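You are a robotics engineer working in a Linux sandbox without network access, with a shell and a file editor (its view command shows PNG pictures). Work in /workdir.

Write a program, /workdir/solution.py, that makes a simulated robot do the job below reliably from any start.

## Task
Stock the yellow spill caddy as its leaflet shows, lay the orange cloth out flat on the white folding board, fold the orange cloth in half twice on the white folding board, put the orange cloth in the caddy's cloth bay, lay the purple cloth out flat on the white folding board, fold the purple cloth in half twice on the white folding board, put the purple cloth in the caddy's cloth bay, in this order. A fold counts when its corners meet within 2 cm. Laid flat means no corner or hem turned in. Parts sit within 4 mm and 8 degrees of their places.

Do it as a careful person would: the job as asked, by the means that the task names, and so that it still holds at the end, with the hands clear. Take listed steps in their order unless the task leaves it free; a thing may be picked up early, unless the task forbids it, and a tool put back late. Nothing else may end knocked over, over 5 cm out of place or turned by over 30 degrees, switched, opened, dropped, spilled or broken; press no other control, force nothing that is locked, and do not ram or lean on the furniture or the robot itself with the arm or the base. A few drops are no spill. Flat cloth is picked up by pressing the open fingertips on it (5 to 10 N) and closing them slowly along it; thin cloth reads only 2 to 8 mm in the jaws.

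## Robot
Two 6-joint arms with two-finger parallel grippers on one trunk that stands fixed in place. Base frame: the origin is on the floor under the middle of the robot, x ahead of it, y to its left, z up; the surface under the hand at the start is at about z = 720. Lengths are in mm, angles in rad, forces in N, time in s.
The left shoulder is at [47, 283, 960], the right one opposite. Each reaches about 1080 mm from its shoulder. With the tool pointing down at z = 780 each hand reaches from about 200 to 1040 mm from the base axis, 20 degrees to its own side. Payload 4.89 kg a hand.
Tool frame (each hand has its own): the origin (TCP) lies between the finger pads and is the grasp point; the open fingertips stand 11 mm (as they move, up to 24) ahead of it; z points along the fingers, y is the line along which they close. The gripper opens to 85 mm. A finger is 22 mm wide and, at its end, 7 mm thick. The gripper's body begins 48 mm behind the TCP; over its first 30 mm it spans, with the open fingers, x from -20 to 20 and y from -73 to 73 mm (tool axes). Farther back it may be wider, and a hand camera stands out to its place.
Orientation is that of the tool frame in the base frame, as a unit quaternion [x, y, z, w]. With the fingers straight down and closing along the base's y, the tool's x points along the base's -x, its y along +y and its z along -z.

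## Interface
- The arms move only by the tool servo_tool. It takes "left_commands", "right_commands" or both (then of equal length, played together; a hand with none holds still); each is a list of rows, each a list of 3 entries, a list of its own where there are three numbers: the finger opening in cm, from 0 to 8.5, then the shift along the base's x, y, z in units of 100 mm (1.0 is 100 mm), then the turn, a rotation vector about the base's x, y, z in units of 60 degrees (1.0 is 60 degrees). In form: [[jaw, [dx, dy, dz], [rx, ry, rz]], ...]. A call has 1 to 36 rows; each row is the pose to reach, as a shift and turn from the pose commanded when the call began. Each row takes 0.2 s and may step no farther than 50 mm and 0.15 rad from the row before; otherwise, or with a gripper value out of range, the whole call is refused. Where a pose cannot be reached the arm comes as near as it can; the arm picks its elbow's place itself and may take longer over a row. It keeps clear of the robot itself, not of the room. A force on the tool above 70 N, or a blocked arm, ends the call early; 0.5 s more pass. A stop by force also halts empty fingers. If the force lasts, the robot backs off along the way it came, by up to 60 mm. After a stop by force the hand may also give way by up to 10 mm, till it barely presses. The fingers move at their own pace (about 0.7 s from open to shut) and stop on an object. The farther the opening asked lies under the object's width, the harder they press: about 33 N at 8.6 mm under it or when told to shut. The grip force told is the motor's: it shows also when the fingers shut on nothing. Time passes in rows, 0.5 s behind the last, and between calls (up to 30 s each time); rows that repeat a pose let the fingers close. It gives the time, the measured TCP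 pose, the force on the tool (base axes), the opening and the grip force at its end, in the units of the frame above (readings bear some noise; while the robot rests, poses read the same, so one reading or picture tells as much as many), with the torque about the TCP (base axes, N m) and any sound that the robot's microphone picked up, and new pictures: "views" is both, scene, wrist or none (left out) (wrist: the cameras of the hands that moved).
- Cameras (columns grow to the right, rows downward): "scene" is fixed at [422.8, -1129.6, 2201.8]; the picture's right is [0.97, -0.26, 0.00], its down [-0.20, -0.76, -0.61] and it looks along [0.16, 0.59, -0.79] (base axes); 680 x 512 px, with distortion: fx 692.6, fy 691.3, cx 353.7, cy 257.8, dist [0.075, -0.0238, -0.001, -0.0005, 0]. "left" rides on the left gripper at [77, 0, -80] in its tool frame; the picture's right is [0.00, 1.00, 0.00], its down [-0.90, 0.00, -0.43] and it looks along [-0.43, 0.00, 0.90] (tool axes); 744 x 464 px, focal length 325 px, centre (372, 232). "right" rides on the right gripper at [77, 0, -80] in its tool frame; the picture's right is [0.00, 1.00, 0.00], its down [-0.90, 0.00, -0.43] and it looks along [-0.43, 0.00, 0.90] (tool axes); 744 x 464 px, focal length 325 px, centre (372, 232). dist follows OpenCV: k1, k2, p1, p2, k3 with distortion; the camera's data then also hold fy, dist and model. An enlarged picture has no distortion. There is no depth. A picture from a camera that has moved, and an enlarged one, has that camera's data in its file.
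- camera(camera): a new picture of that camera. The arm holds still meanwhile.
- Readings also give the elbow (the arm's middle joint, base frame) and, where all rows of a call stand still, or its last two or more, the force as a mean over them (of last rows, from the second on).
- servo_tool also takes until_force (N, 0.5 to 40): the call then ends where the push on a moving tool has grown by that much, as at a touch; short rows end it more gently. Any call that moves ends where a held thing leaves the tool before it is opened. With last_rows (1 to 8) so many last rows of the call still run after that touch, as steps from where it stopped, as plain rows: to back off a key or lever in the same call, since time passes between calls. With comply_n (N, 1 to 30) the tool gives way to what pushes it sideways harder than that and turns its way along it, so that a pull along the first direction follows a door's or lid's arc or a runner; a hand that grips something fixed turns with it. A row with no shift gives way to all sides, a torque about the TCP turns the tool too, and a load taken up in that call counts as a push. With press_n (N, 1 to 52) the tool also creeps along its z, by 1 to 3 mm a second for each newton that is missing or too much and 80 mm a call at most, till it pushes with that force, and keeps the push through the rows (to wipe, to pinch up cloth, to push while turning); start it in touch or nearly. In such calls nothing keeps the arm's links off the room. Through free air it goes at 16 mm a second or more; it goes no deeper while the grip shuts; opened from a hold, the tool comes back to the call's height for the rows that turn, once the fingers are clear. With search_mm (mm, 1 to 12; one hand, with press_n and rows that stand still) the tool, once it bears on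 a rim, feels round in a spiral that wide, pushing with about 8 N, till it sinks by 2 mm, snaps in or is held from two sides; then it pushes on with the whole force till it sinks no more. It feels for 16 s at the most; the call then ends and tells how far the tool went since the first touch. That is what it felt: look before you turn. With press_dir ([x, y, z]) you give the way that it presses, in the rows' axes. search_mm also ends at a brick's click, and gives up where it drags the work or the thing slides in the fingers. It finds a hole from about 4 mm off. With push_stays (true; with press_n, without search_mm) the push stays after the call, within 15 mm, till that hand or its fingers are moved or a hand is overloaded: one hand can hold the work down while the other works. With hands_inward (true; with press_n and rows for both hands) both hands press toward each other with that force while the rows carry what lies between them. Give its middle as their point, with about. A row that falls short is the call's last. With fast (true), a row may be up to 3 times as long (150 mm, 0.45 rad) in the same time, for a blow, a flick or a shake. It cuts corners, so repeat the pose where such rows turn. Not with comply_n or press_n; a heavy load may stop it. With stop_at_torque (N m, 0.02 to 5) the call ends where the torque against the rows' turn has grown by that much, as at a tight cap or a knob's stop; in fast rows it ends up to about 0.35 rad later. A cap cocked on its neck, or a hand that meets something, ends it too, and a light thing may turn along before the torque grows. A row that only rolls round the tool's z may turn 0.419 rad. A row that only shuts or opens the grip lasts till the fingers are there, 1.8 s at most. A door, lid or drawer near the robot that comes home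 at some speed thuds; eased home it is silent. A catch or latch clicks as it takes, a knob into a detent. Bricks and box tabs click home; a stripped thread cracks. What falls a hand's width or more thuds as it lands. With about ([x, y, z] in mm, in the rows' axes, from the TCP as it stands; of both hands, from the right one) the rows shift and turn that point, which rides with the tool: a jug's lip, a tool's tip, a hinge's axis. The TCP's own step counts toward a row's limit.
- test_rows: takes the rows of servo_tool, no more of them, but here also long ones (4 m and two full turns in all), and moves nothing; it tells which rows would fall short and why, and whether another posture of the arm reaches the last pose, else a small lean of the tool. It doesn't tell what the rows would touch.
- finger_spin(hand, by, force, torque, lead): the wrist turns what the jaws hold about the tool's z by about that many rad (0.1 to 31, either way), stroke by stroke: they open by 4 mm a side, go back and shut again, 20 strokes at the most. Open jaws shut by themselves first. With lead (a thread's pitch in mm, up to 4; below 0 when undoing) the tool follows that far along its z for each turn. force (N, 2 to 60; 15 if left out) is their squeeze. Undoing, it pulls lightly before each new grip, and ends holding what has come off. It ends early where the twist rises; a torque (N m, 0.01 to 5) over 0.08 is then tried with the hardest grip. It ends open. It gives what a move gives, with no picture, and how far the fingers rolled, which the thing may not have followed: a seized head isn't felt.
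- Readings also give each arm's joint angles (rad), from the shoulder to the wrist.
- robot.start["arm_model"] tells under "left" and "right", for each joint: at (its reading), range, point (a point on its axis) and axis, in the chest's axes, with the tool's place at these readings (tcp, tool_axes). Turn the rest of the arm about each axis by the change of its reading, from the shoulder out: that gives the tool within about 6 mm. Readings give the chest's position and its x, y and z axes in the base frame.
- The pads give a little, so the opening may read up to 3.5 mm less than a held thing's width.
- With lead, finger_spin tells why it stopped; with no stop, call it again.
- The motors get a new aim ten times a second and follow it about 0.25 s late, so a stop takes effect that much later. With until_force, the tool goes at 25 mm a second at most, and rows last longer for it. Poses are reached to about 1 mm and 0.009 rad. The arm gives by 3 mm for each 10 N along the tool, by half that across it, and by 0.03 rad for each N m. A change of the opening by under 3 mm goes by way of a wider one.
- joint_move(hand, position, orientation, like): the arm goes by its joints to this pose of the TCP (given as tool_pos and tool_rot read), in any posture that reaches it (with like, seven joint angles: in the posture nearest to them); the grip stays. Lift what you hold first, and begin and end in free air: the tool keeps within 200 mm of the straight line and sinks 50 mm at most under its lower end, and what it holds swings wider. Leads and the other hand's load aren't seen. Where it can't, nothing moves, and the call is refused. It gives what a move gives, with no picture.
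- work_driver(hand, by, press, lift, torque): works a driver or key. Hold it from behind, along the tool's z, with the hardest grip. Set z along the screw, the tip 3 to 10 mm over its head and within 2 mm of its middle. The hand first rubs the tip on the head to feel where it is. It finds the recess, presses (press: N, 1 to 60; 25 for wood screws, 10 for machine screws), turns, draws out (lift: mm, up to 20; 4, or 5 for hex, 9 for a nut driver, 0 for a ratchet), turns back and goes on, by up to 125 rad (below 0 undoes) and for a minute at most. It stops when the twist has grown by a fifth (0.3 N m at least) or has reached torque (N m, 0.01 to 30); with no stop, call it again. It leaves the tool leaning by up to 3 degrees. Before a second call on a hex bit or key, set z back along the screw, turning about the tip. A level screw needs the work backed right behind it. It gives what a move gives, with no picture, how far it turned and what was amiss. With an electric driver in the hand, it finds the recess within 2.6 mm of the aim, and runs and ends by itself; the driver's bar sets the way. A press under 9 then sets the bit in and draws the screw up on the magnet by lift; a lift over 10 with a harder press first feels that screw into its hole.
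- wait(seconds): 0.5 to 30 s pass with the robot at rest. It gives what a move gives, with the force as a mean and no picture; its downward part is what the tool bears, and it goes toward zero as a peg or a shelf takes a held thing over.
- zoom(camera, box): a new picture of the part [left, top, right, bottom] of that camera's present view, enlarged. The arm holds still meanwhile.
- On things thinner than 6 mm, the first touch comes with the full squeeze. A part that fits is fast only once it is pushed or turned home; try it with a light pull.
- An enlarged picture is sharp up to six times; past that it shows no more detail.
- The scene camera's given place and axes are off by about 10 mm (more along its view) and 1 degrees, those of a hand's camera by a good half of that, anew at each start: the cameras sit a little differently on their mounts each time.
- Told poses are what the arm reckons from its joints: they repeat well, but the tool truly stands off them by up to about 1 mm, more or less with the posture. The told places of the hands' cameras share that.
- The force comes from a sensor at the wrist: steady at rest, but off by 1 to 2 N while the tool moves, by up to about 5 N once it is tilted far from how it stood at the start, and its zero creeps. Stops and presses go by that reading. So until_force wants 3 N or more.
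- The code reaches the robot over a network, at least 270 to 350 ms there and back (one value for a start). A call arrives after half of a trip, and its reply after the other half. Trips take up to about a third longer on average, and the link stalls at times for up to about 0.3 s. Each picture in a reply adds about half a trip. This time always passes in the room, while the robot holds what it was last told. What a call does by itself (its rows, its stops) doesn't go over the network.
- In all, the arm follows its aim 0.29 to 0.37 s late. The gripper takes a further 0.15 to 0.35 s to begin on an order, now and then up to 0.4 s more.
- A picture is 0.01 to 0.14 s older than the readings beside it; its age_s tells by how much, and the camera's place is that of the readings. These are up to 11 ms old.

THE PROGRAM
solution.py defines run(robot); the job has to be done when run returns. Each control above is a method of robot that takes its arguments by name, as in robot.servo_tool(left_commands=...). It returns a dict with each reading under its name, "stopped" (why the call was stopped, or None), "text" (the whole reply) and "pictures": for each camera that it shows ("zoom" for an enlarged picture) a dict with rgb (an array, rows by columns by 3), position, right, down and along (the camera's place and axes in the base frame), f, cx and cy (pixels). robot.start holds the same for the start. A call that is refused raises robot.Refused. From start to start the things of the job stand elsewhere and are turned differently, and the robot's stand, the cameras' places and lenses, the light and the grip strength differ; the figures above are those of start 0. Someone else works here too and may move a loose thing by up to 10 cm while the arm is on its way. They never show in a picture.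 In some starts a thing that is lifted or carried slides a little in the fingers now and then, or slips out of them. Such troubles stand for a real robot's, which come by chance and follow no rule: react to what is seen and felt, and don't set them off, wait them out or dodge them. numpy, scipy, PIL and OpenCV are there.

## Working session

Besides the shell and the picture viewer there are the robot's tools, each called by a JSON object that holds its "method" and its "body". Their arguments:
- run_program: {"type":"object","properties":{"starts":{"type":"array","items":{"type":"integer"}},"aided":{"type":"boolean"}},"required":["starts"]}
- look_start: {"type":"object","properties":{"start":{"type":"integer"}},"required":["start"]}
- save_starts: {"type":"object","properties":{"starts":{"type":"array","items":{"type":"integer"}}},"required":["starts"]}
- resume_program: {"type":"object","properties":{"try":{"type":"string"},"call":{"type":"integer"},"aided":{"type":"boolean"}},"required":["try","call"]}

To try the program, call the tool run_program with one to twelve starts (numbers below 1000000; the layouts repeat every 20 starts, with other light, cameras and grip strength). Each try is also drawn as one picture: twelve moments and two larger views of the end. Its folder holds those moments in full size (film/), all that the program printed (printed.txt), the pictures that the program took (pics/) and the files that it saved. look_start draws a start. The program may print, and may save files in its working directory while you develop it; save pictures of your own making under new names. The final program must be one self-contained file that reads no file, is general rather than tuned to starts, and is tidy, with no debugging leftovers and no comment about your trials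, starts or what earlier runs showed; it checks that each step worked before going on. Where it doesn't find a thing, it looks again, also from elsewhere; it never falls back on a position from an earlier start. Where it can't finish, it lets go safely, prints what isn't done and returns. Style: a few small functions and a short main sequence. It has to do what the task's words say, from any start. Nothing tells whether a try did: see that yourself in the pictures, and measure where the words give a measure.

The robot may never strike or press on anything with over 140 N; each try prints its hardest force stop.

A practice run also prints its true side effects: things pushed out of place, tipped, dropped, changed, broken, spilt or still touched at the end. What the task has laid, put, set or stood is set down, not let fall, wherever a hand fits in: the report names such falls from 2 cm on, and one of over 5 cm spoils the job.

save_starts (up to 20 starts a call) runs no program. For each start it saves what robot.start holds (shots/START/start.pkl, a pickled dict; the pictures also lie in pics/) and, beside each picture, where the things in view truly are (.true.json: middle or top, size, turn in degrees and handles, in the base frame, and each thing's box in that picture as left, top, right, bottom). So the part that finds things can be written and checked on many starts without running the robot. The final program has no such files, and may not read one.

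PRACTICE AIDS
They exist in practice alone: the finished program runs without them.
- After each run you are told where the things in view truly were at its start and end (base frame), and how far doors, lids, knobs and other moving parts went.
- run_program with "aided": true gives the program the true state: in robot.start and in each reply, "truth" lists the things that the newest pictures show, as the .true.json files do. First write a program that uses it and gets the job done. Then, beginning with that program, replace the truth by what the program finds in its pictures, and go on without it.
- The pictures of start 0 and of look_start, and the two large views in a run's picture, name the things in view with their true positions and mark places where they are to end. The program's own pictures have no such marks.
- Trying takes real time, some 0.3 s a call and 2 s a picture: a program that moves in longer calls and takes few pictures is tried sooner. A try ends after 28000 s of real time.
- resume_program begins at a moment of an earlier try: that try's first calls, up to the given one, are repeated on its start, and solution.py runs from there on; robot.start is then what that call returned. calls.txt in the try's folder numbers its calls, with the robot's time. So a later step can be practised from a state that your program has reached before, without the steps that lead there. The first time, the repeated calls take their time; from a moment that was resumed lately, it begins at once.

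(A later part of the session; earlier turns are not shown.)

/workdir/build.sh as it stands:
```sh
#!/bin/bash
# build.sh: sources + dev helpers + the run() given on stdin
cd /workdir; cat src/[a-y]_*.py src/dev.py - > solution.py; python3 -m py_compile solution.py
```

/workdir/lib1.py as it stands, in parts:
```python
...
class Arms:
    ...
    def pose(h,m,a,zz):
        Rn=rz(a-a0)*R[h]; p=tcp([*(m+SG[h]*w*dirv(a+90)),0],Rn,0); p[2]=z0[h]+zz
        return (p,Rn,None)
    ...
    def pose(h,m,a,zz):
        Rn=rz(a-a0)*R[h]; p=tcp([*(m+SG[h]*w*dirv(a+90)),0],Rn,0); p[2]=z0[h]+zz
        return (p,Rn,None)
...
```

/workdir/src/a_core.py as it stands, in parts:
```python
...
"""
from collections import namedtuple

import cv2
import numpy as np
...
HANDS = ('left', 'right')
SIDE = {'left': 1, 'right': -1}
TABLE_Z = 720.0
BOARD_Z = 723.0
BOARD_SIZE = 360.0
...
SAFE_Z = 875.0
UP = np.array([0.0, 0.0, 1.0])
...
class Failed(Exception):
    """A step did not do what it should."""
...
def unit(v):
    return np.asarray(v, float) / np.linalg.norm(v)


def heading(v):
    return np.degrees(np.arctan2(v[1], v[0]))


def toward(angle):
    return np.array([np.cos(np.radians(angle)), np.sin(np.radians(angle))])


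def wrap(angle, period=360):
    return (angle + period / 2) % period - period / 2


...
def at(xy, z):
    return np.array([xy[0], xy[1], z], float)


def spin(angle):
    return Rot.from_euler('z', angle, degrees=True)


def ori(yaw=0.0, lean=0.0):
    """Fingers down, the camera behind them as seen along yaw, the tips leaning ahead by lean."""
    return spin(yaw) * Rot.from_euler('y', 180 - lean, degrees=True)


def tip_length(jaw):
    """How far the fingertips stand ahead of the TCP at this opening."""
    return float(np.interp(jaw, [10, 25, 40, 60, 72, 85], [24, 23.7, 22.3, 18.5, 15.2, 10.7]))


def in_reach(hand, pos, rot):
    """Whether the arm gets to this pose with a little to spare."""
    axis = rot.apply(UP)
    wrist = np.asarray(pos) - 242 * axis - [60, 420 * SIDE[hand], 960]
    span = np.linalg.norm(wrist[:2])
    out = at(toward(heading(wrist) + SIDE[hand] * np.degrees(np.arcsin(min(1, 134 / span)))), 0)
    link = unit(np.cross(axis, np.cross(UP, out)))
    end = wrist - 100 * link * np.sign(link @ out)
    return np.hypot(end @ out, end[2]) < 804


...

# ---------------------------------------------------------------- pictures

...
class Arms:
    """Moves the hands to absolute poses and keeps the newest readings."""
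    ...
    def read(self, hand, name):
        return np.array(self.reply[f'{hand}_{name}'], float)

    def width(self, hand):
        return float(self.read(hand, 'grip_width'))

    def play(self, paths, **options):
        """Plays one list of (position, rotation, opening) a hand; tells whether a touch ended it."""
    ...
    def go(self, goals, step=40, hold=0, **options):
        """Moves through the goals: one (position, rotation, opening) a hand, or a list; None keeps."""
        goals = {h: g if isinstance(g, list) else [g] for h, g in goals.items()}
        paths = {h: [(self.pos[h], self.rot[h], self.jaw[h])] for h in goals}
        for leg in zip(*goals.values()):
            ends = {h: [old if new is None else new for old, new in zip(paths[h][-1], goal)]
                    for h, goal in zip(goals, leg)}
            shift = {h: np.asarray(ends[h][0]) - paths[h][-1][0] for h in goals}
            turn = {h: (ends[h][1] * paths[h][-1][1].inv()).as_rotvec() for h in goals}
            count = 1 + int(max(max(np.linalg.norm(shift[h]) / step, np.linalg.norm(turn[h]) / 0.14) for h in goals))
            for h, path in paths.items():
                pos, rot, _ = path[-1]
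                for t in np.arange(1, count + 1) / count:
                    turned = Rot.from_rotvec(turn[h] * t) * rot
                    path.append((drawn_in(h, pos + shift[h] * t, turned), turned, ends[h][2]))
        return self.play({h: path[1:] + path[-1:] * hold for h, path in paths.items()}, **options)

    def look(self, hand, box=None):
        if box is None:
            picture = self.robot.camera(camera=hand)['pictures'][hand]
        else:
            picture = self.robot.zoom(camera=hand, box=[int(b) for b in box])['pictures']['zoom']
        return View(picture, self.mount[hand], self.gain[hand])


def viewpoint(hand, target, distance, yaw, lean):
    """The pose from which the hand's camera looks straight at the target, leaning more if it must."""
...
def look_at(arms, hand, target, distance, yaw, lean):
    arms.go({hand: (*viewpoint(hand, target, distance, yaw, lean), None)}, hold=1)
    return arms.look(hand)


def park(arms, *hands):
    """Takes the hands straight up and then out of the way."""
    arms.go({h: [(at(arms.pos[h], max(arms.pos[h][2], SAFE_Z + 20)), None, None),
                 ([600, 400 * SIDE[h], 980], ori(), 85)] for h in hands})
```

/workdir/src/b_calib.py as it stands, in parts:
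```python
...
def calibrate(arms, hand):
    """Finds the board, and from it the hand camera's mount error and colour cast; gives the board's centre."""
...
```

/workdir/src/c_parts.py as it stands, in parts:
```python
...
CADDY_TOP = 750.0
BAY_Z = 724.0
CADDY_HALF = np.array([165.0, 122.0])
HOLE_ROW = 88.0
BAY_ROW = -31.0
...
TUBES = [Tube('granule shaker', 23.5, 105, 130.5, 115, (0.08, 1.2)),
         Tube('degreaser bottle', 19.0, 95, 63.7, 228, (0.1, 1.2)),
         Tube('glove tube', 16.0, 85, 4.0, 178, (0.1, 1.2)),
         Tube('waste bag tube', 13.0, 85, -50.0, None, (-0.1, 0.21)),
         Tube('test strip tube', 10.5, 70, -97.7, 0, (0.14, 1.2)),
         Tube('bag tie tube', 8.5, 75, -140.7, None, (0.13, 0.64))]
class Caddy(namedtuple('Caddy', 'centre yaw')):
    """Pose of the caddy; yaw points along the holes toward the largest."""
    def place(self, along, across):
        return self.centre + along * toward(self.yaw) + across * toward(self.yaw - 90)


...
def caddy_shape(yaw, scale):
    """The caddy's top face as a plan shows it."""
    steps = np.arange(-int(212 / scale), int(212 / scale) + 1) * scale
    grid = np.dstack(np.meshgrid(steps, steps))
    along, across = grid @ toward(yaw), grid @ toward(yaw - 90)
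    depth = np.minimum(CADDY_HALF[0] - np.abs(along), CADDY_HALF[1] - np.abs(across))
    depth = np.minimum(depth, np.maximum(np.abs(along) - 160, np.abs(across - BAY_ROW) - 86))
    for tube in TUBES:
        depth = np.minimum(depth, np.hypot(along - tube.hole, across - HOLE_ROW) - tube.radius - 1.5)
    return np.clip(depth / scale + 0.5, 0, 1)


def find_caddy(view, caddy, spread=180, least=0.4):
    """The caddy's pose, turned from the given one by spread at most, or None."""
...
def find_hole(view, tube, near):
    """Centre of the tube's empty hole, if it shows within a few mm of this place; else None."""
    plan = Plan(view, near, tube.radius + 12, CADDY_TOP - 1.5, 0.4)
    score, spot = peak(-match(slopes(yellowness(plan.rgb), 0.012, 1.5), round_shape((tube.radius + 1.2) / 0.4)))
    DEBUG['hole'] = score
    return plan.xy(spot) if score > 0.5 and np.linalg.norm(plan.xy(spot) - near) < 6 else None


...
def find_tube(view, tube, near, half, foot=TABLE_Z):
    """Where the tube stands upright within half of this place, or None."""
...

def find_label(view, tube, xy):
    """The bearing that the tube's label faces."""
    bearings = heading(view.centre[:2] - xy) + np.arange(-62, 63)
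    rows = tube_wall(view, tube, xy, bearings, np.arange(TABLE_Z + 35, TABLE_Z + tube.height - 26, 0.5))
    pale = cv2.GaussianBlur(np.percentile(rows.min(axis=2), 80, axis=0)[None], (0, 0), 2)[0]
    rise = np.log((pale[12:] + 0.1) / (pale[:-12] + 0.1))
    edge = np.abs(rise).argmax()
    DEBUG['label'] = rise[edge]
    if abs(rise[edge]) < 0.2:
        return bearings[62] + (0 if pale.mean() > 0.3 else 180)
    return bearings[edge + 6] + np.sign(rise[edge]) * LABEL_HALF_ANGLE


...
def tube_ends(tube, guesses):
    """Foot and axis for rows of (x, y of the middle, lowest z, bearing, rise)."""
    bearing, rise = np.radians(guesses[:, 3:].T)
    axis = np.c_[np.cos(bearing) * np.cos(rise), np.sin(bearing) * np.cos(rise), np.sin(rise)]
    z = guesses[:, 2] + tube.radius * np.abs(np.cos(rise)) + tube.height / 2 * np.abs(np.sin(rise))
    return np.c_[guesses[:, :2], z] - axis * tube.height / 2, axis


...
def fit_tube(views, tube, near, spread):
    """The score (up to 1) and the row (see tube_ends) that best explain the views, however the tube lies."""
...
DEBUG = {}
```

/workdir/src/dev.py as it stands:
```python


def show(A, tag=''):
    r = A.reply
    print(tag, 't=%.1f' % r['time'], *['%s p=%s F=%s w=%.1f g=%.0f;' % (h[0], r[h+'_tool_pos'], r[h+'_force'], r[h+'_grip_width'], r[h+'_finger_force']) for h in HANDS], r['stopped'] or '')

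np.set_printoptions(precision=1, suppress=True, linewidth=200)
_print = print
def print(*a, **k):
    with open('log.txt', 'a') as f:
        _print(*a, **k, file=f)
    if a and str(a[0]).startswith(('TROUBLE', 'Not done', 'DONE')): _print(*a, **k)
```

```bash
cd /workdir; python3 - <<'E'
s=open('src/a_core.py').read()
i=s.index('def in_reach'); j=s.index('# ---------------------------------------------------------------- pictures')
s=s[:i]+'''def posture(hand, pos, rot):
    """How far the arm is stretched at this pose, and how far its last joint is rolled."""
    axis = rot.apply(UP)
    wrist = np.asarray(pos) - 242 * axis - SHOULDER[hand]
    offset = np.degrees(np.arcsin(min(1, 134 / np.linalg.norm(wrist[:2]))))
    out = at(toward(heading(wrist) + SIDE[hand] * offset), 0)
    link = unit(np.cross(axis, np.cross(UP, out)))
    end = wrist - 100 * link
    return np.hypot(end @ out, end[2]), heading(-rot.inv().apply(link))


def in_reach(hand, pos, rot):
    stretch, roll = posture(hand, pos, rot)
    return stretch < 803 and abs(roll) < 171


def drawn_in(hand, pos, rot):
    """This position, or the nearest one toward the shoulder that does not overstretch the arm."""
    inward = at(unit(SHOULDER[hand][:2] - pos[:2]), 0)
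    return next(p for p in pos + np.arange(0, 600, 3)[:, None] * inward if posture(hand, p, rot)[0] < 806)


def turn_of(hand, pos, rot):
    """The tool's swing from straight down and its yaw, counted so that it never passes the wrist's stop."""
    swing = Rot.align_vectors([rot.apply(UP)], [-UP])[0]
    pan = heading(pos - SHOULDER[hand]) + 10 * SIDE[hand]
    yaw = pan + wrap(heading((swing.inv() * rot).apply([-1, 0, 0])) - pan)
    return np.r_[swing.as_rotvec(degrees=True)[:2], yaw]


'''+s[j:]
s=s.replace("TABLE_Z = 720.0\n","SHOULDER = {hand: np.array([60.0, 420 * SIDE[hand], 960]) for hand in HANDS}\nTABLE_Z = 720.0\n")
i=s.index("        paths = {h: [(self.pos[h]"); j=s.index("        return self.play({h: path[1:]")
s=s[:i]+'''        paths = {h: [(self.pos[h], self.rot[h], self.jaw[h])] for h in goals}
        for leg in zip(*goals.values()):
            starts, changes, jaws = {}, {}, {}
            for h, goal in zip(goals, leg):
                pos, rot, jaws[h] = (old if new is None else new for old, new in zip(paths[h][-1], goal))
                starts[h] = np.r_[paths[h][-1][0], turn_of(h, *paths[h][-1][:2])]
                changes[h] = np.r_[pos, turn_of(h, np.asarray(pos), rot)] - starts[h]
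            count = 1 + int(max(max(np.linalg.norm(c[:3]) / step, np.linalg.norm(c[3:]) / 7) for c in changes.values()))
            for h in goals:
                for state in starts[h] + np.arange(1, count + 1)[:, None] / count * changes[h]:
                    rot = Rot.from_rotvec([*state[3:5], 0], degrees=True) * ori(state[5])
                    paths[h].append((drawn_in(h, state[:3], rot), rot, jaws[h]))
'''+s[j:]
s=s.replace('''    arms.go({hand: (*viewpoint(hand, target, distance, yaw, lean), None)}, hold=1)''','''    """Takes a picture of the target; an empty hand opens for it."""
    arms.go({hand: (*viewpoint(hand, target, distance, yaw, lean), 85 if arms.jaw[hand] else 0)}, hold=1)''')
open('src/a_core.py','w').write(s)
E
cat > src/d_stock.py <<'EOF'


# ---------------------------------------------------------------- stocking the caddy

# How a tube lies: the middle of its cap's top, and the bearing and rise of its axis toward the cap.
Lie = namedtuple('Lie', 'top bearing rise')
# How the hand holds a tube: its lean from the axis, and the TCP's place under the top and beside the axis.
Grip = namedtuple('Grip', 'lean depth aside')
# The caddy, and where the other tubes stand (None if that is not known).
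Scene = namedtuple('Scene', 'caddy others')


def hand_pose(lie, grip):
    frame = spin(lie.bearing) * Rot.from_euler('y', 90 - lie.rise, degrees=True)
    return lie.top + frame.apply([-grip.aside, 0, -grip.depth]), frame * ori(0, grip.lean)


def in_hole(tube, hole, yaw, lift=0.0):
    return Lie(at(hole, BAY_Z + tube.height + lift), yaw, 90)


def ground(points, scene, margin=2.0):
    """Height of whatever is under these points."""
    offset = points[..., :2] - scene.caddy.centre
    along, across = offset @ toward(scene.caddy.yaw), offset @ toward(scene.caddy.yaw - 90)
    z = np.where((np.abs(along) < CADDY_HALF[0] + margin) & (np.abs(across) < CADDY_HALF[1] + margin), CADDY_TOP, TABLE_Z)
    z = np.where((np.abs(along) < BAY_HALF[0] - margin) & (np.abs(across - BAY_ROW) < BAY_HALF[1] - margin), BAY_Z, z)
    for tube, xy in scene.others.items():
        if xy is not None:
            z = np.where(np.linalg.norm(points[..., :2] - xy, axis=-1) < tube.radius + margin + 2, BAY_Z + tube.height, z)
    return z


def clearance(pos, rot, jaw, scene):
    """The least height of the hand over what is under it."""
    tip, half = tip_length(jaw), jaw / 2
    finger = [(11, half, tip), (11, half + 7, tip), (11, half + 13, tip - 7), (11, half + 13, tip - 38),
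              (14, half + 33, tip - 46), (18, 70, -65), (38, 20, -100)]
    edge = np.vstack([np.linspace(a, b, 5) for a, b in zip(finger, finger[1:])])
    boxes = [(x, y, z) for x, z in ((70, -95), (88, -83), (98, -104), (-52, -83), (-52, -121)) for y in (-20, 0, 20)]
    points = pos + rot.apply(np.vstack([edge * [x, y, 1] for x in (-1, -0.5, 0, 0.5, 1) for y in (-1, 1)] + [boxes]))
    return (points[:, 2] - ground(points, scene)).min()


def locate_caddy(arms):
    for spot, yaw in (([820, -420], -80), ([820, -420], 0), ([780, -520], -40), ([800, -250], -30)):
        view = look_at(arms, 'right', at(spot, CADDY_TOP), 350, yaw, -12)
        caddy = find_caddy(view, Caddy(np.array(spot, float), 0.0))
        if caddy is not None:
            return caddy
    raise Failed('the caddy was not found')


def survey(arms, tube, caddy):
    """Looks over the tubes and the caddy; gives the scene and where this tube seems to stand."""
    spot = np.array([800, -240])
    view = look_at(arms, 'right', at(spot, 780), 320, -90, -5)
    caddy = find_caddy(view, caddy, 6) or locate_caddy(arms)
    turn = TUBES.index(tube)
    others = {other: caddy.place(other.hole, HOLE_ROW) for other in TUBES[:turn]}
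    others.update({other: find_tube(view, other, spot, 300) for other in TUBES[turn:]})
    print('   survey', caddy, round(DEBUG['caddy'], 2), list(others.values())[turn:])
    return Scene(caddy, others), others.pop(tube)


def inspect(arms, tube, xy, foot):
    """The tube's top and its label's bearing, if a close look shows it upright at this place; else None."""
    view = look_at(arms, 'right', at(xy, foot + tube.height - 20), 220, -60, 10)
    seen = find_tube(view, tube, xy, 15, foot)
    print('   inspect', seen, round(DEBUG['tube'][0][0], 2))
    if seen is None or np.linalg.norm(seen - xy) > 4.5:
        return None
    return at(seen, foot + tube.height), find_label(view, tube, seen, foot)


def search_tube(arms, tube, near):
    """Finds how the tube lies or stands, looking at this place first and then all over the table."""
    for spot in (near, [800, -280], [700, -500], [920, -500], [700, -100], [900, -100]):
        views = [look_at(arms, 'right', at(spot, TABLE_Z) + 25 * at(toward(yaw), 0), 330, yaw, -8) for yaw in (-70, 30)]
        score, guess = fit_tube(views, tube, np.array(spot), 170)
        print('   search', spot, round(score, 2), guess)
        if score < 0.3:
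            continue
        views = [look_at(arms, 'right', at(guess, 750), 250, yaw, 8) for yaw in (55, -5, -65)]
        score, guess = fit_tube(views, tube, guess, 25)
        print('   closer', round(score, 2), guess)
        if score > 0.5:
            guess[4] = 90 if guess[4] > 82 else 0 if abs(guess[4]) < 4 else guess[4]
            foot, axis = tube_ends(tube, guess[None])
            return Lie((foot + tube.height * axis)[0], *guess[3:])
    raise Failed(f'the {tube.name} was not found')


def close_on(arms, tube, pos, rot, jaw, careful=False):
    """Comes down on the tube with open fingers and grips it."""
    arms.go({'right': [(pos + 45 * UP, rot, jaw)]}, step=30)
    if arms.go({'right': (pos, rot, jaw)}, step=22, hold=1, **({'until_force': 10} if careful else {})):
        raise Failed(f'the fingers met something at the {tube.name}')
    arms.go({'right': (pos, rot, 0)}, hold=1)
    show(arms, '   gripped')
    if abs(arms.width('right') + 1 - 2 * tube.radius) > 3:
        raise Failed(f'the {tube.name} was not gripped')


def grip_upright(arms, tube, top, label, scene):
    """Grips a standing tube by its cap; gives the grip and the yaw in the hole that best sets the label."""
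    row, jaw = scene.caddy.yaw, 2 * tube.radius + 18
    hole, turn = scene.caddy.place(tube.hole, HOLE_ROW), wrap(row + 180 - label)
    options = []
    for yaw in range(-70, 71, 5):
        hole_yaw = row + np.clip(wrap(yaw - row) + turn, -35, 35)
        grips = (Grip(lean, 8, 0) for lean in range(0, 45, 4))
        grip = next((g for g in grips if all(in_reach('right', *hand_pose(lie, g)) for lie in (
            Lie(top + [6, 0, 112], yaw, 90), in_hole(tube, hole + [6, 0], hole_yaw, 108)))), None)
        if grip is not None:
            tight = max(0, 3 - clearance(*hand_pose(Lie(top, yaw, 90), grip), jaw, scene))
            options.append((abs(wrap(yaw + turn - hole_yaw)) + 0.5 * grip.lean + 0.1 * abs(yaw) + 10 * tight, yaw, hole_yaw, grip))
    if not options:
        raise Failed(f'the {tube.name} or its hole is out of reach')
    _, yaw, hole_yaw, grip = min(options)
    arms.go({'right': (at(top, max(top[2] + 50, SAFE_Z - 15)), ori(yaw, grip.lean), jaw + 12)}, hold=1)
    xy = find_tube(arms.look('right'), tube, top, 8, top[2] - tube.height)
    if xy is None:
        raise Failed(f'the {tube.name} is no longer there')
    print('   upright', xy, 'label', round(wrap(label - 270)), 'yaws', yaw, round(hole_yaw), grip, round(min(options)[0]))
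    close_on(arms, tube, *hand_pose(Lie(at(xy, top[2]), yaw, 90), grip), jaw)
    return grip, hole_yaw


def roll_clear(arms, tube, lie, scene):
    """Rolls a lying tube away from the wall beside it with the shut fingertips."""
    middle = lie.top - tube.height / 2 * (spin(lie.bearing) * Rot.from_euler('y', -lie.rise, degrees=True)).apply([1, 0, 0])
    away = min((lie.bearing + 90, lie.bearing - 90), key=lambda a: ground(
        middle[:2] + np.arange(tube.radius, tube.radius + 60)[:, None] * toward(a), scene, 0).mean())
    rot = ori(wrap(away, 180))
    starts = [middle + at(back * toward(away), tube.radius + 22) for back in range(-7, 10)]
    start = max(starts, key=lambda pos: min(0, clearance(pos, rot, 0, scene)))
    arms.go({'right': [(at(start, SAFE_Z), rot, 0), (start + 14 * UP, rot, 0)]})
    arms.go({'right': (start - 6 * UP, rot, 0)}, step=3, until_force=3)
    show(arms, '   rolling')
    end = arms.pos['right'] + at(45 * toward(away), -0.5)
    arms.go({'right': [(end, rot, 0)]}, step=7)
    arms.go({'right': (at(end, SAFE_Z), rot, 85)})


def grip_fallen(arms, tube, lie, scene):
    """Grips a lying tube, if it can then be stood up by its cap and else by its middle; None if it is boxed in."""
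    jaw, options = min(85, 2 * tube.radius + 16), []
    for tilt, turn, aside, shift in product((-45, -30, -15, 0, 15, 30), (0, -8, 8), range(0, 19, 2), (0, -5, 5)):
        lean = 90 - lie.rise + tilt
        for depth in (10,) if lean <= 50 else (tube.height / 2, 15, tube.height - 15):
            grip, spot = Grip(lean, depth, aside), lie._replace(bearing=lie.bearing + turn)
            pos, rot = hand_pose(lie, grip)[0] + at(shift * toward(lie.bearing + 90), 0), hand_pose(spot, grip)[1]
            cost = (lean > 50) * (40 + abs(tilt)) + abs(lean - 40) / 4 + 3 * abs(turn) + aside + abs(shift) + abs(depth - 40) / 4
            options.append((cost, grip, pos, rot))
    for _, grip, pos, rot in sorted(options, key=lambda option: option[0]):
        if (grip.lean >= 0 and clearance(pos, rot, jaw, scene) > 0.5
                and in_reach('right', pos, rot) and in_reach('right', pos + 60 * UP, rot)):
            print('   fallen', lie, grip, pos)
            arms.go({'right': (at(pos, SAFE_Z + 15), rot, jaw)})
            close_on(arms, tube, pos, rot, jaw, careful=True)
            return grip
    return None


def lay_in_bay(arms, tube, grip, caddy):
    """Lays the held tube down in the empty bay, the cap toward the robot."""
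    bearing = min(caddy.yaw + 150, 160)
    top = at(caddy.place(-40, BAY_ROW) + tube.height / 2 * toward(bearing), BAY_Z + tube.radius)
    pos, rot = hand_pose(Lie(top, bearing, 0), grip)
    arms.go({'right': [(at(arms.pos['right'], SAFE_Z + 15), None, None), (at(pos, SAFE_Z + 15), rot, None),
                       (pos + 22 * UP, rot, None)]}, step=30)
    arms.go({'right': (pos - 6 * UP, rot, None)}, step=5, until_force=4)
    release(arms, tube)
    return top


def release(arms, tube):
    arms.go({'right': (None, None, 2 * tube.radius + 16)}, hold=2)
    arms.go({'right': (at(arms.pos['right'], max(SAFE_Z + 10, arms.pos['right'][2])), None, None)}, step=30)


def carry_to_hole(arms, tube, grip, yaw, scene):
    """Carries the held tube, low if the way is free, and sights its hole; gives the caddy and the hole."""
    caddy, start = scene.caddy, arms.pos['right']
    beside = caddy.place(tube.hole - 30, HOLE_ROW - 62)
    way = np.linspace(start[:2], beside, 60)
    free = grip.lean < 28 and grip.aside == 0 and all(
        xy is not None and np.linalg.norm(way - xy, axis=1).min() > tube.radius + other.radius + 14
        for other, xy in scene.others.items())
    pos, rot = hand_pose(in_hole(tube, beside, yaw, 46 if free else 108), grip)
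    arms.go({'right': [(at(start, max(pos[2], start[2] + 20)), None, None), (pos, rot, None)]}, step=30, hold=1)
    for _ in range(3):
        hole = find_hole(arms.look('right'), tube, caddy.place(tube.hole, HOLE_ROW))
        print('   hole', 'low' if free else 'high', caddy.place(tube.hole, HOLE_ROW), hole, round(DEBUG['hole'], 2))
        if hole is not None:
            return caddy, hole
        arms.go({'right': (at(arms.pos['right'], 960), None, None)})
        caddy = locate_caddy(arms)
        beside = caddy.place(tube.hole - 40, HOLE_ROW - 75)
        arms.go({'right': (*hand_pose(in_hole(tube, beside, yaw, 108), grip), None)}, hold=1)
    raise Failed(f'the hole for the {tube.name} was not found')


def push_home(arms, tube, grip, yaw, hole):
    """Lowers the held tube into its hole, feeling for it if the tube lands on the rim, and lets go."""
    seat, rot = hand_pose(in_hole(tube, hole, yaw), grip)
    arms.go({'right': [(at(seat, arms.pos['right'][2]), rot, None),
                       (at(seat, min(arms.pos['right'][2], seat[2] + 46)), rot, None)]}, step=25, hold=1)
    arms.go({'right': (seat - 10 * UP, rot, None)}, step=5, until_force=8)
    show(arms, '   down %.1f' % (arms.pos['right'][2] - seat[2]))
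    if arms.pos['right'][2] > seat[2] + 6:
        arms.go({'right': (None, None, None)}, hold=3, press_n=10, press_dir=[0, 0, -1], search_mm=7)
        show(arms, '   search %.1f' % (arms.pos['right'][2] - seat[2]))
    if arms.pos['right'][2] > seat[2] + 18:
        raise Failed(f'the {tube.name} did not go into its hole')
    release(arms, tube)


def set_label(arms, tube, hole, scene):
    """Checks that the tube stands in its hole, and turns it there till its label faces as on the leaflet."""
    for _ in range(5):
        found = inspect(arms, tube, hole, BAY_Z)
        if found is None:
            raise Failed(f'the {tube.name} is not in its hole')
        print('   label off', round(wrap(scene.caddy.yaw + 180 - found[1])), found[0][:2] - hole)
        if abs(wrap(scene.caddy.yaw + 180 - found[1])) < 6:
            return
        grip, yaw = grip_upright(arms, tube, *found, scene)
        arms.go({'right': (arms.pos['right'] + 3 * UP, ori(yaw, grip.lean), None)}, hold=1)
        arms.go({'right': (arms.pos['right'] - 8 * UP, None, None)}, step=4, until_force=6)
        release(arms, tube)


def put_down(arms, tube, grip, caddy):
    """Ends a failed attempt: a tube that is still held is stood in the bay, and the hand goes up."""
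    if grip is not None and grip.lean <= 50 and arms.jaw['right'] == 0 and arms.width('right') > 2 * tube.radius - 4:
        pos, rot = hand_pose(in_hole(tube, caddy.place(0, BAY_ROW), caddy.yaw), grip)
        high = max(arms.pos['right'][2], pos[2] + 108)
        arms.go({'right': [(at(arms.pos['right'], high), None, None), (at(pos, high), rot, None), (pos + 40 * UP, rot, None)]})
        arms.go({'right': (pos - 15 * UP, rot, None)}, step=5, until_force=5)
    release(arms, tube)


def stock_tube(arms, tube, caddy):
    """Brings one tube into its hole, from wherever it stands or has fallen; gives the caddy's pose."""
    last_seen = None
    for _ in range(9):
        grip = None
        try:
            scene, xy = survey(arms, tube, caddy)
            caddy, hole = scene.caddy, scene.caddy.place(tube.hole, HOLE_ROW)
            found = None if xy is None else inspect(arms, tube, xy, float(ground(xy, scene, 0)))
            if found is None:
                lie = search_tube(arms, tube, next(p[:2] for p in (last_seen, xy, caddy.centre) if p is not None))
                last_seen = lie.top
                found = inspect(arms, tube, lie.top[:2], lie.top[2] - tube.height) if lie.rise == 90 else None
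            if found is not None and np.linalg.norm(found[0][:2] - hole) < 5 and found[0][2] < BAY_Z + tube.height + 8:
                hole = found[0][:2]
            else:
                grip, yaw = grip_upright(arms, tube, *found, scene) if found else (grip_fallen(arms, tube, lie, scene), caddy.yaw)
                if grip is None:
                    roll_clear(arms, tube, lie, scene)
                    continue
                if grip.lean > 50:
                    last_seen = lay_in_bay(arms, tube, grip, caddy)
                    continue
                caddy, hole = carry_to_hole(arms, tube, grip, yaw, scene)
                push_home(arms, tube, grip, yaw, hole)
            set_label(arms, tube, hole, scene._replace(caddy=caddy))
            return caddy
        except Failed as trouble:
            print('TROUBLE', tube.name, trouble, arms.pos['right'], arms.reply['time'])
            last_seen = arms.pos['right']
            put_down(arms, tube, grip, caddy)
    raise Failed(f'the {tube.name} is not in its hole')


def stock_caddy(arms):
    caddy = locate_caddy(arms)
    for tube in TUBES:
        caddy = stock_tube(arms, tube, caddy)
    park(arms, 'right')
EOF
python3 - <<'E'
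s=open('/workdir/src/a_core.py').read().replace("from collections import namedtuple\n","from collections import namedtuple\nfrom itertools import product\n")
open('/workdir/src/a_core.py','w').write(s)
s=open('/workdir/src/c_parts.py').read()
s=s.replace("HOLE_ROW = 88.0","BAY_HALF = np.array([160.0, 86.0])\nHOLE_ROW = 88.0").replace("np.abs(along) - 160, np.abs(across - BAY_ROW) - 86","np.abs(along) - BAY_HALF[0], np.abs(across - BAY_ROW) - BAY_HALF[1]")
s=s.replace("def find_label(view, tube, xy):","def find_label(view, tube, xy, foot):").replace("np.arange(TABLE_Z + 35, TABLE_Z + tube.height - 26, 0.5)","foot + np.arange(35, tube.height - 26, 0.5)")
open('/workdir/src/c_parts.py','w').write(s)
E
cat > tmp/droprun.py <<'EOF'
def run(robot):
    arms=Arms(robot)
    rng=np.random.default_rng(int(abs(robot.start['left_tool_pos'][0])*10)+SEED)
    park(arms,*HANDS)
    calibrate(arms,'right')
    global carry_to_hole
    real=carry_to_hole; todo=set(rng.choice(6,3,replace=False).tolist())
    def dropping(arms,tube,grip,yaw,scene):
        k=TUBES.index(tube)
        if k not in todo: return real(arms,tube,grip,yaw,scene)
        todo.discard(k)
        start=arms.pos['right']; end=scene.caddy.place(tube.hole-10,HOLE_ROW-20); t=rng.uniform(0.25,1)
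        p=at(start[:2]+t*(end-start[:2]),start[2]+112); d=at(unit(end-start[:2]),0)
        arms.go({'right':[(start+112*UP,None,None),(p-25*d,None,None),(p-25*d-rng.choice([0,60])*UP,None,None)]})
        R=arms.rot['right']; q=arms.pos['right']
        try: arms.play({'right':[(q+d*8*i,R,2*tube.radius+8) for i in range(1,7)]})
        except Failed: pass
        raise Failed('TEST DROP')
    carry_to_hole=dropping
    try: stock_caddy(arms); print('DONE')
    except Failed as e: print('Not done',e)
EOF
(echo SEED=0; cat tmp/droprun.py) | ./build.sh
```

```text
(no output)
```

{"method": "run_program", "body": {"starts": [12,13,4,15,16,17], "aided": true}}

```text
start 12: the program ran to its end; ended at 365 s after 185 calls; force stops 0; side effects: none; picture: runs/040_start12/film.png
truly, at the start (base frame, mm): spill caddy middle [830.0, -419.0, 735.0], turned -97.0 degrees; granule shaker middle [927.0, -228.0, 772.0], turned -107.0 degrees; degreaser bottle middle [766.0, -196.0, 767.0], turned -77.0 degrees; glove tube middle [634.0, -189.0, 762.0], turned -87.0 degrees; waste bag tube middle [859.0, -180.0, 762.0], turned -92.0 degrees; test strip tube middle [770.0, -251.0, 755.0], turned -87.0 degrees; bag tie tube middle [664.0, -239.0, 757.0], turned -99.0 degrees; orange cloth middle [704.0, 321.0, 736.0], its own corners [[745.0, 402.0, 721.0], [621.0, 398.0, 721.0], [648.0, 230.0, 724.0], [787.0, 245.0, 747.0]], 34% lying open; white folding board top [785.0, 30.0, 723.0], turned -90.0 degrees; caddy's cloth bay top [834.0, -388.0, 724.0], turned -97.0 degrees; purple cloth middle [919.0, 318.0, 733.0], its own corners [[958.0, 425.0, 732.0], [866.0, 414.0, 721.0], [864.0, 229.0, 721.0], [1009.0, 255.0, 721.0]], 34% lying open
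truly, at the end (base frame, mm): spill caddy middle [830.0, -419.0, 735.0], turned -97.0 degrees; granule shaker middle [950.0, -522.0, 776.0], turned -97.0 degrees; degreaser bottle middle [884.0, -512.0, 771.0], turned -98.0 degrees; glove tube middle [823.0, -506.0, 766.0], turned -97.0 degrees; waste bag tube middle [769.0, -499.0, 766.0], turned -96.0 degrees; test strip tube middle [723.0, -495.0, 759.0], turned -96.0 degrees; bag tie tube middle [680.0, -489.0, 761.0], turned -97.0 degrees; orange cloth middle [704.0, 321.0, 736.0], its own corners [[745.0, 402.0, 721.0], [621.0, 398.0, 721.0], [648.0, 230.0, 724.0], [787.0, 245.0, 747.0]], 34% lying open; white folding board top [785.0, 30.0, 723.0], turned -90.0 degrees; caddy's cloth bay top [834.0, -388.0, 724.0], turned -97.0 degrees; purple cloth middle [919.0, 318.0, 733.0], its own corners [[958.0, 425.0, 732.0], [866.0, 414.0, 721.0], [864.0, 229.0, 721.0], [1009.0, 255.0, 721.0]], 34% lying open
TROUBLE degreaser bottle TEST DROP [ 866.2 -470.2  919.4] 85.7
TROUBLE glove tube TEST DROP [ 798.5 -457.4  849.2] 209.0
TROUBLE test strip tube TEST DROP [ 745.6 -350.4  894.4] 296.2
DONE

start 13: the program ran to its end; ended at 506 s after 233 calls; force stops 0; side effects: none; picture: runs/040_start13/film.png
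truly, at the start (base frame, mm): spill caddy middle [792.0, -415.0, 735.0], turned -92.0 degrees; granule shaker middle [985.0, -201.0, 772.0], turned -112.0 degrees; degreaser bottle middle [751.0, -218.0, 767.0], turned -102.0 degrees; glove tube middle [663.0, -254.0, 762.0], turned -84.0 degrees; waste bag tube middle [867.0, -249.0, 762.0], turned -86.0 degrees; test strip tube middle [878.0, -188.0, 755.0], turned -101.0 degrees; bag tie tube middle [644.0, -201.0, 757.0], turned -65.0 degrees; orange cloth middle [704.0, 321.0, 736.0], its own corners [[745.0, 402.0, 721.0], [621.0, 398.0, 721.0], [648.0, 230.0, 724.0], [787.0, 245.0, 747.0]], 34% lying open; white folding board top [785.0, 30.0, 723.0], turned -90.0 degrees; caddy's cloth bay top [793.0, -384.0, 724.0], turned -92.0 degrees; purple cloth middle [919.0, 318.0, 733.0], its own corners [[958.0, 425.0, 732.0], [866.0, 414.0, 721.0], [864.0, 229.0, 721.0], [1009.0, 255.0, 721.0]], 34% lying open
truly, at the end (base frame, mm): spill caddy middle [792.0, -415.0, 735.0], turned -92.0 degrees; granule shaker middle [921.0, -507.0, 776.0], turned -90.0 degrees; degreaser bottle middle [853.0, -505.0, 771.0], turned -92.0 degrees; glove tube middle [792.0, -504.0, 766.0], turned -92.0 degrees; waste bag tube middle [739.0, -500.0, 766.0], turned -91.0 degrees; test strip tube middle [690.0, -500.0, 759.0], turned -91.0 degrees; bag tie tube middle [647.0, -499.0, 761.0], turned -94.0 degrees; orange cloth middle [704.0, 321.0, 736.0], its own corners [[745.0, 402.0, 721.0], [621.0, 398.0, 721.0], [648.0, 230.0, 724.0], [787.0, 245.0, 747.0]], 34% lying open; white folding board top [785.0, 30.0, 723.0], turned -90.0 degrees; caddy's cloth bay top [793.0, -384.0, 724.0], turned -92.0 degrees; purple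 cloth middle [919.0, 318.0, 733.0], its own corners [[958.0, 425.0, 732.0], [866.0, 414.0, 721.0], [864.0, 229.0, 721.0], [1009.0, 255.0, 721.0]], 34% lying open
TROUBLE granule shaker TEST DROP [ 953.  -323.5  929.1] 53.7
TROUBLE glove tube TEST DROP [ 717.7 -356.9  849.2] 254.8
TROUBLE waste bag tube TEST DROP [ 810.2 -345.1  908.6] 332.2
DONE

start 4: the program ran to its end; ended at 296 s after 156 calls; force stops 0; side effects: none; picture: runs/040_start4/film.png
truly, at the start (base frame, mm): spill caddy middle [891.0, -396.0, 735.0], turned -88.0 degrees; granule shaker middle [985.0, -197.0, 772.0], turned -106.0 degrees; degreaser bottle middle [763.0, -212.0, 767.0], turned -121.0 degrees; glove tube middle [670.0, -272.0, 762.0], turned -103.0 degrees; waste bag tube middle [910.0, -229.0, 762.0], turned -82.0 degrees; test strip tube middle [853.0, -223.0, 755.0], turned -81.0 degrees; bag tie tube middle [653.0, -219.0, 757.0], turned -106.0 degrees; orange cloth middle [704.0, 321.0, 736.0], its own corners [[745.0, 402.0, 721.0], [621.0, 398.0, 721.0], [648.0, 230.0, 724.0], [787.0, 245.0, 747.0]], 34% lying open; white folding board top [785.0, 30.0, 723.0], turned -90.0 degrees; caddy's cloth bay top [890.0, -365.0, 724.0], turned -88.0 degrees; purple cloth middle [919.0, 318.0, 733.0], its own corners [[958.0, 425.0, 732.0], [866.0, 414.0, 721.0], [864.0, 229.0, 721.0], [1009.0, 255.0, 721.0]], 34% lying open
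truly, at the end (base frame, mm): spill caddy middle [891.0, -396.0, 735.0], turned -88.0 degrees; granule shaker middle [1026.0, -479.0, 776.0], turned -88.0 degrees; degreaser bottle middle [958.0, -482.0, 771.0], turned -87.0 degrees; glove tube middle [898.0, -484.0, 766.0], turned -87.0 degrees; waste bag tube middle [845.0, -486.0, 766.0], turned -87.0 degrees; test strip tube middle [796.0, -488.0, 759.0], turned -86.0 degrees; bag tie tube middle [753.0, -489.0, 761.0], turned -84.0 degrees; orange cloth middle [704.0, 321.0, 736.0], its own corners [[745.0, 402.0, 721.0], [621.0, 398.0, 721.0], [648.0, 230.0, 724.0], [787.0, 245.0, 747.0]], 34% lying open; white folding board top [785.0, 30.0, 723.0], turned -90.0 degrees; caddy's cloth bay top [890.0, -365.0, 724.0], turned -88.0 degrees; purple cloth middle [919.0, 318.0, 733.0], its own corners [[958.0, 425.0, 732.0], [866.0, 414.0, 721.0], [864.0, 229.0, 721.0], [1009.0, 255.0, 721.0]], 34% lying open
TROUBLE degreaser bottle TEST DROP [ 946.9 -463.3  859.2] 85.0
TROUBLE test strip tube TEST DROP [ 818.2 -349.6  833.5] 204.2
TROUBLE bag tie tube TEST DROP [ 697.4 -341.   899.1] 258.2
DONE

start 15: the program ran to its end; ended at 290 s after 156 calls; force stops 0; side effects: none; picture: runs/040_start15/film.png
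truly, at the start (base frame, mm): spill caddy middle [848.0, -409.0, 735.0], turned -75.0 degrees; granule shaker middle [945.0, -192.0, 772.0], turned -87.0 degrees; degreaser bottle middle [764.0, -193.0, 767.0], turned -91.0 degrees; glove tube middle [631.0, -203.0, 762.0], turned -119.0 degrees; waste bag tube middle [885.0, -189.0, 762.0], turned -93.0 degrees; test strip tube middle [844.0, -180.0, 755.0], turned -84.0 degrees; bag tie tube middle [714.0, -187.0, 757.0], turned -87.0 degrees; orange cloth middle [704.0, 321.0, 736.0], its own corners [[745.0, 402.0, 721.0], [621.0, 398.0, 721.0], [648.0, 230.0, 724.0], [787.0, 245.0, 747.0]], 34% lying open; white folding board top [785.0, 30.0, 723.0], turned -90.0 degrees; caddy's cloth bay top [840.0, -379.0, 724.0], turned -75.0 degrees; purple cloth middle [919.0, 318.0, 733.0], its own corners [[958.0, 425.0, 732.0], [866.0, 414.0, 721.0], [864.0, 229.0, 721.0], [1009.0, 255.0, 721.0]], 34% lying open
truly, at the end (base frame, mm): spill caddy middle [848.0, -409.0, 735.0], turned -75.0 degrees; granule shaker middle [996.0, -461.0, 776.0], turned -76.0 degrees; degreaser bottle middle [931.0, -478.0, 771.0], turned -75.0 degrees; glove tube middle [874.0, -493.0, 766.0], turned -75.0 degrees; waste bag tube middle [822.0, -506.0, 766.0], turned -74.0 degrees; test strip tube middle [776.0, -518.0, 759.0], turned -76.0 degrees; bag tie tube middle [734.0, -530.0, 761.0], turned -77.0 degrees; orange cloth middle [704.0, 321.0, 736.0], its own corners [[745.0, 402.0, 721.0], [621.0, 398.0, 721.0], [648.0, 230.0, 724.0], [787.0, 245.0, 747.0]], 34% lying open; white folding board top [785.0, 30.0, 723.0], turned -90.0 degrees; caddy's cloth bay top [840.0, -379.0, 724.0], turned -75.0 degrees; purple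 cloth middle [919.0, 318.0, 733.0], its own corners [[958.0, 425.0, 732.0], [866.0, 414.0, 721.0], [864.0, 229.0, 721.0], [1009.0, 255.0, 721.0]], 34% lying open
TROUBLE degreaser bottle TEST DROP [ 880.8 -397.1  918.9] 81.1
TROUBLE waste bag tube TEST DROP [ 845.5 -342.4  849.2] 168.3
TROUBLE bag tie tube TEST DROP [ 717.8 -458.7  899.6] 253.7
DONE

start 16: the program ran to its end; ended at 380 s after 196 calls; force stops 0; side effects: none; picture: runs/040_start16/film.png
truly, at the start (base frame, mm): spill caddy middle [772.0, -411.0, 735.0], turned -93.0 degrees; granule shaker middle [929.0, -229.0, 772.0], turned -83.0 degrees; degreaser bottle middle [762.0, -233.0, 767.0], turned -105.0 degrees; glove tube middle [617.0, -235.0, 762.0], turned -92.0 degrees; waste bag tube middle [869.0, -204.0, 762.0], turned -75.0 degrees; test strip tube middle [816.0, -181.0, 755.0], turned -82.0 degrees; bag tie tube middle [672.0, -227.0, 757.0], turned -104.0 degrees; orange cloth middle [704.0, 321.0, 736.0], its own corners [[745.0, 402.0, 721.0], [621.0, 398.0, 721.0], [648.0, 230.0, 724.0], [787.0, 245.0, 747.0]], 34% lying open; white folding board top [785.0, 30.0, 723.0], turned -90.0 degrees; caddy's cloth bay top [774.0, -380.0, 724.0], turned -93.0 degrees; purple cloth middle [919.0, 318.0, 733.0], its own corners [[958.0, 425.0, 732.0], [866.0, 414.0, 721.0], [864.0, 229.0, 721.0], [1009.0, 255.0, 721.0]], 34% lying open
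truly, at the end (base frame, mm): spill caddy middle [772.0, -411.0, 735.0], turned -93.0 degrees; granule shaker middle [898.0, -508.0, 776.0], turned -95.0 degrees; degreaser bottle middle [832.0, -502.0, 771.0], turned -93.0 degrees; glove tube middle [771.0, -501.0, 766.0], turned -94.0 degrees; waste bag tube middle [718.0, -497.0, 766.0], turned -95.0 degrees; test strip tube middle [670.0, -494.0, 759.0], turned -94.0 degrees; bag tie tube middle [627.0, -491.0, 761.0], turned -94.0 degrees; orange cloth middle [704.0, 321.0, 736.0], its own corners [[745.0, 402.0, 721.0], [621.0, 398.0, 721.0], [648.0, 230.0, 724.0], [787.0, 245.0, 747.0]], 34% lying open; white folding board top [785.0, 30.0, 723.0], turned -90.0 degrees; caddy's cloth bay top [774.0, -380.0, 724.0], turned -93.0 degrees; purple cloth middle [919.0, 318.0, 733.0], its own corners [[958.0, 425.0, 732.0], [866.0, 414.0, 721.0], [864.0, 229.0, 721.0], [1009.0, 255.0, 721.0]], 34% lying open
TROUBLE granule shaker TEST DROP [ 898.5 -409.8  869. ] 50.2
TROUBLE glove tube TEST DROP [ 701.  -377.5  849.2] 137.1
TROUBLE waste bag tube TEST DROP [ 723.7 -446.3  849.6] 279.6
DONE

start 17: the program ran to its end; ended at 359 s after 185 calls; force stops 0; side effects: none; picture: runs/040_start17/film.png
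truly, at the start (base frame, mm): spill caddy middle [845.0, -399.0, 735.0], turned -94.0 degrees; granule shaker middle [961.0, -219.0, 772.0], turned -86.0 degrees; degreaser bottle middle [763.0, -206.0, 767.0], turned -96.0 degrees; glove tube middle [624.0, -186.0, 762.0], turned -99.0 degrees; waste bag tube middle [887.0, -226.0, 762.0], turned -79.0 degrees; test strip tube middle [833.0, -216.0, 755.0], turned -88.0 degrees; bag tie tube middle [711.0, -185.0, 757.0], turned -98.0 degrees; orange cloth middle [704.0, 321.0, 736.0], its own corners [[745.0, 402.0, 721.0], [621.0, 398.0, 721.0], [648.0, 230.0, 724.0], [787.0, 245.0, 747.0]], 34% lying open; white folding board top [785.0, 30.0, 723.0], turned -90.0 degrees; caddy's cloth bay top [847.0, -368.0, 724.0], turned -94.0 degrees; purple cloth middle [919.0, 318.0, 733.0], its own corners [[958.0, 425.0, 732.0], [866.0, 414.0, 721.0], [864.0, 229.0, 721.0], [1009.0, 255.0, 721.0]], 34% lying open
truly, at the end (base frame, mm): spill caddy middle [845.0, -399.0, 735.0], turned -94.0 degrees; granule shaker middle [969.0, -496.0, 776.0], turned -95.0 degrees; degreaser bottle middle [902.0, -491.0, 771.0], turned -95.0 degrees; glove tube middle [842.0, -486.0, 766.0], turned -97.0 degrees; waste bag tube middle [787.0, -483.0, 766.0], turned -97.0 degrees; test strip tube middle [741.0, -479.0, 759.0], turned -96.0 degrees; bag tie tube middle [698.0, -476.0, 761.0], turned -95.0 degrees; orange cloth middle [704.0, 321.0, 736.0], its own corners [[745.0, 402.0, 721.0], [621.0, 398.0, 721.0], [648.0, 230.0, 724.0], [787.0, 245.0, 747.0]], 34% lying open; white folding board top [785.0, 30.0, 723.0], turned -90.0 degrees; caddy's cloth bay top [847.0, -368.0, 724.0], turned -94.0 degrees; purple cloth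 middle [919.0, 318.0, 733.0], its own corners [[958.0, 425.0, 732.0], [866.0, 414.0, 721.0], [864.0, 229.0, 721.0], [1009.0, 255.0, 721.0]], 34% lying open
TROUBLE degreaser bottle TEST DROP [ 874.  -430.   858.6] 83.0
TROUBLE glove tube TEST DROP [ 697.3 -283.   849.7] 138.6
TROUBLE bag tie tube TEST DROP [ 691.3 -440.7  839.5] 321.7
DONE
```

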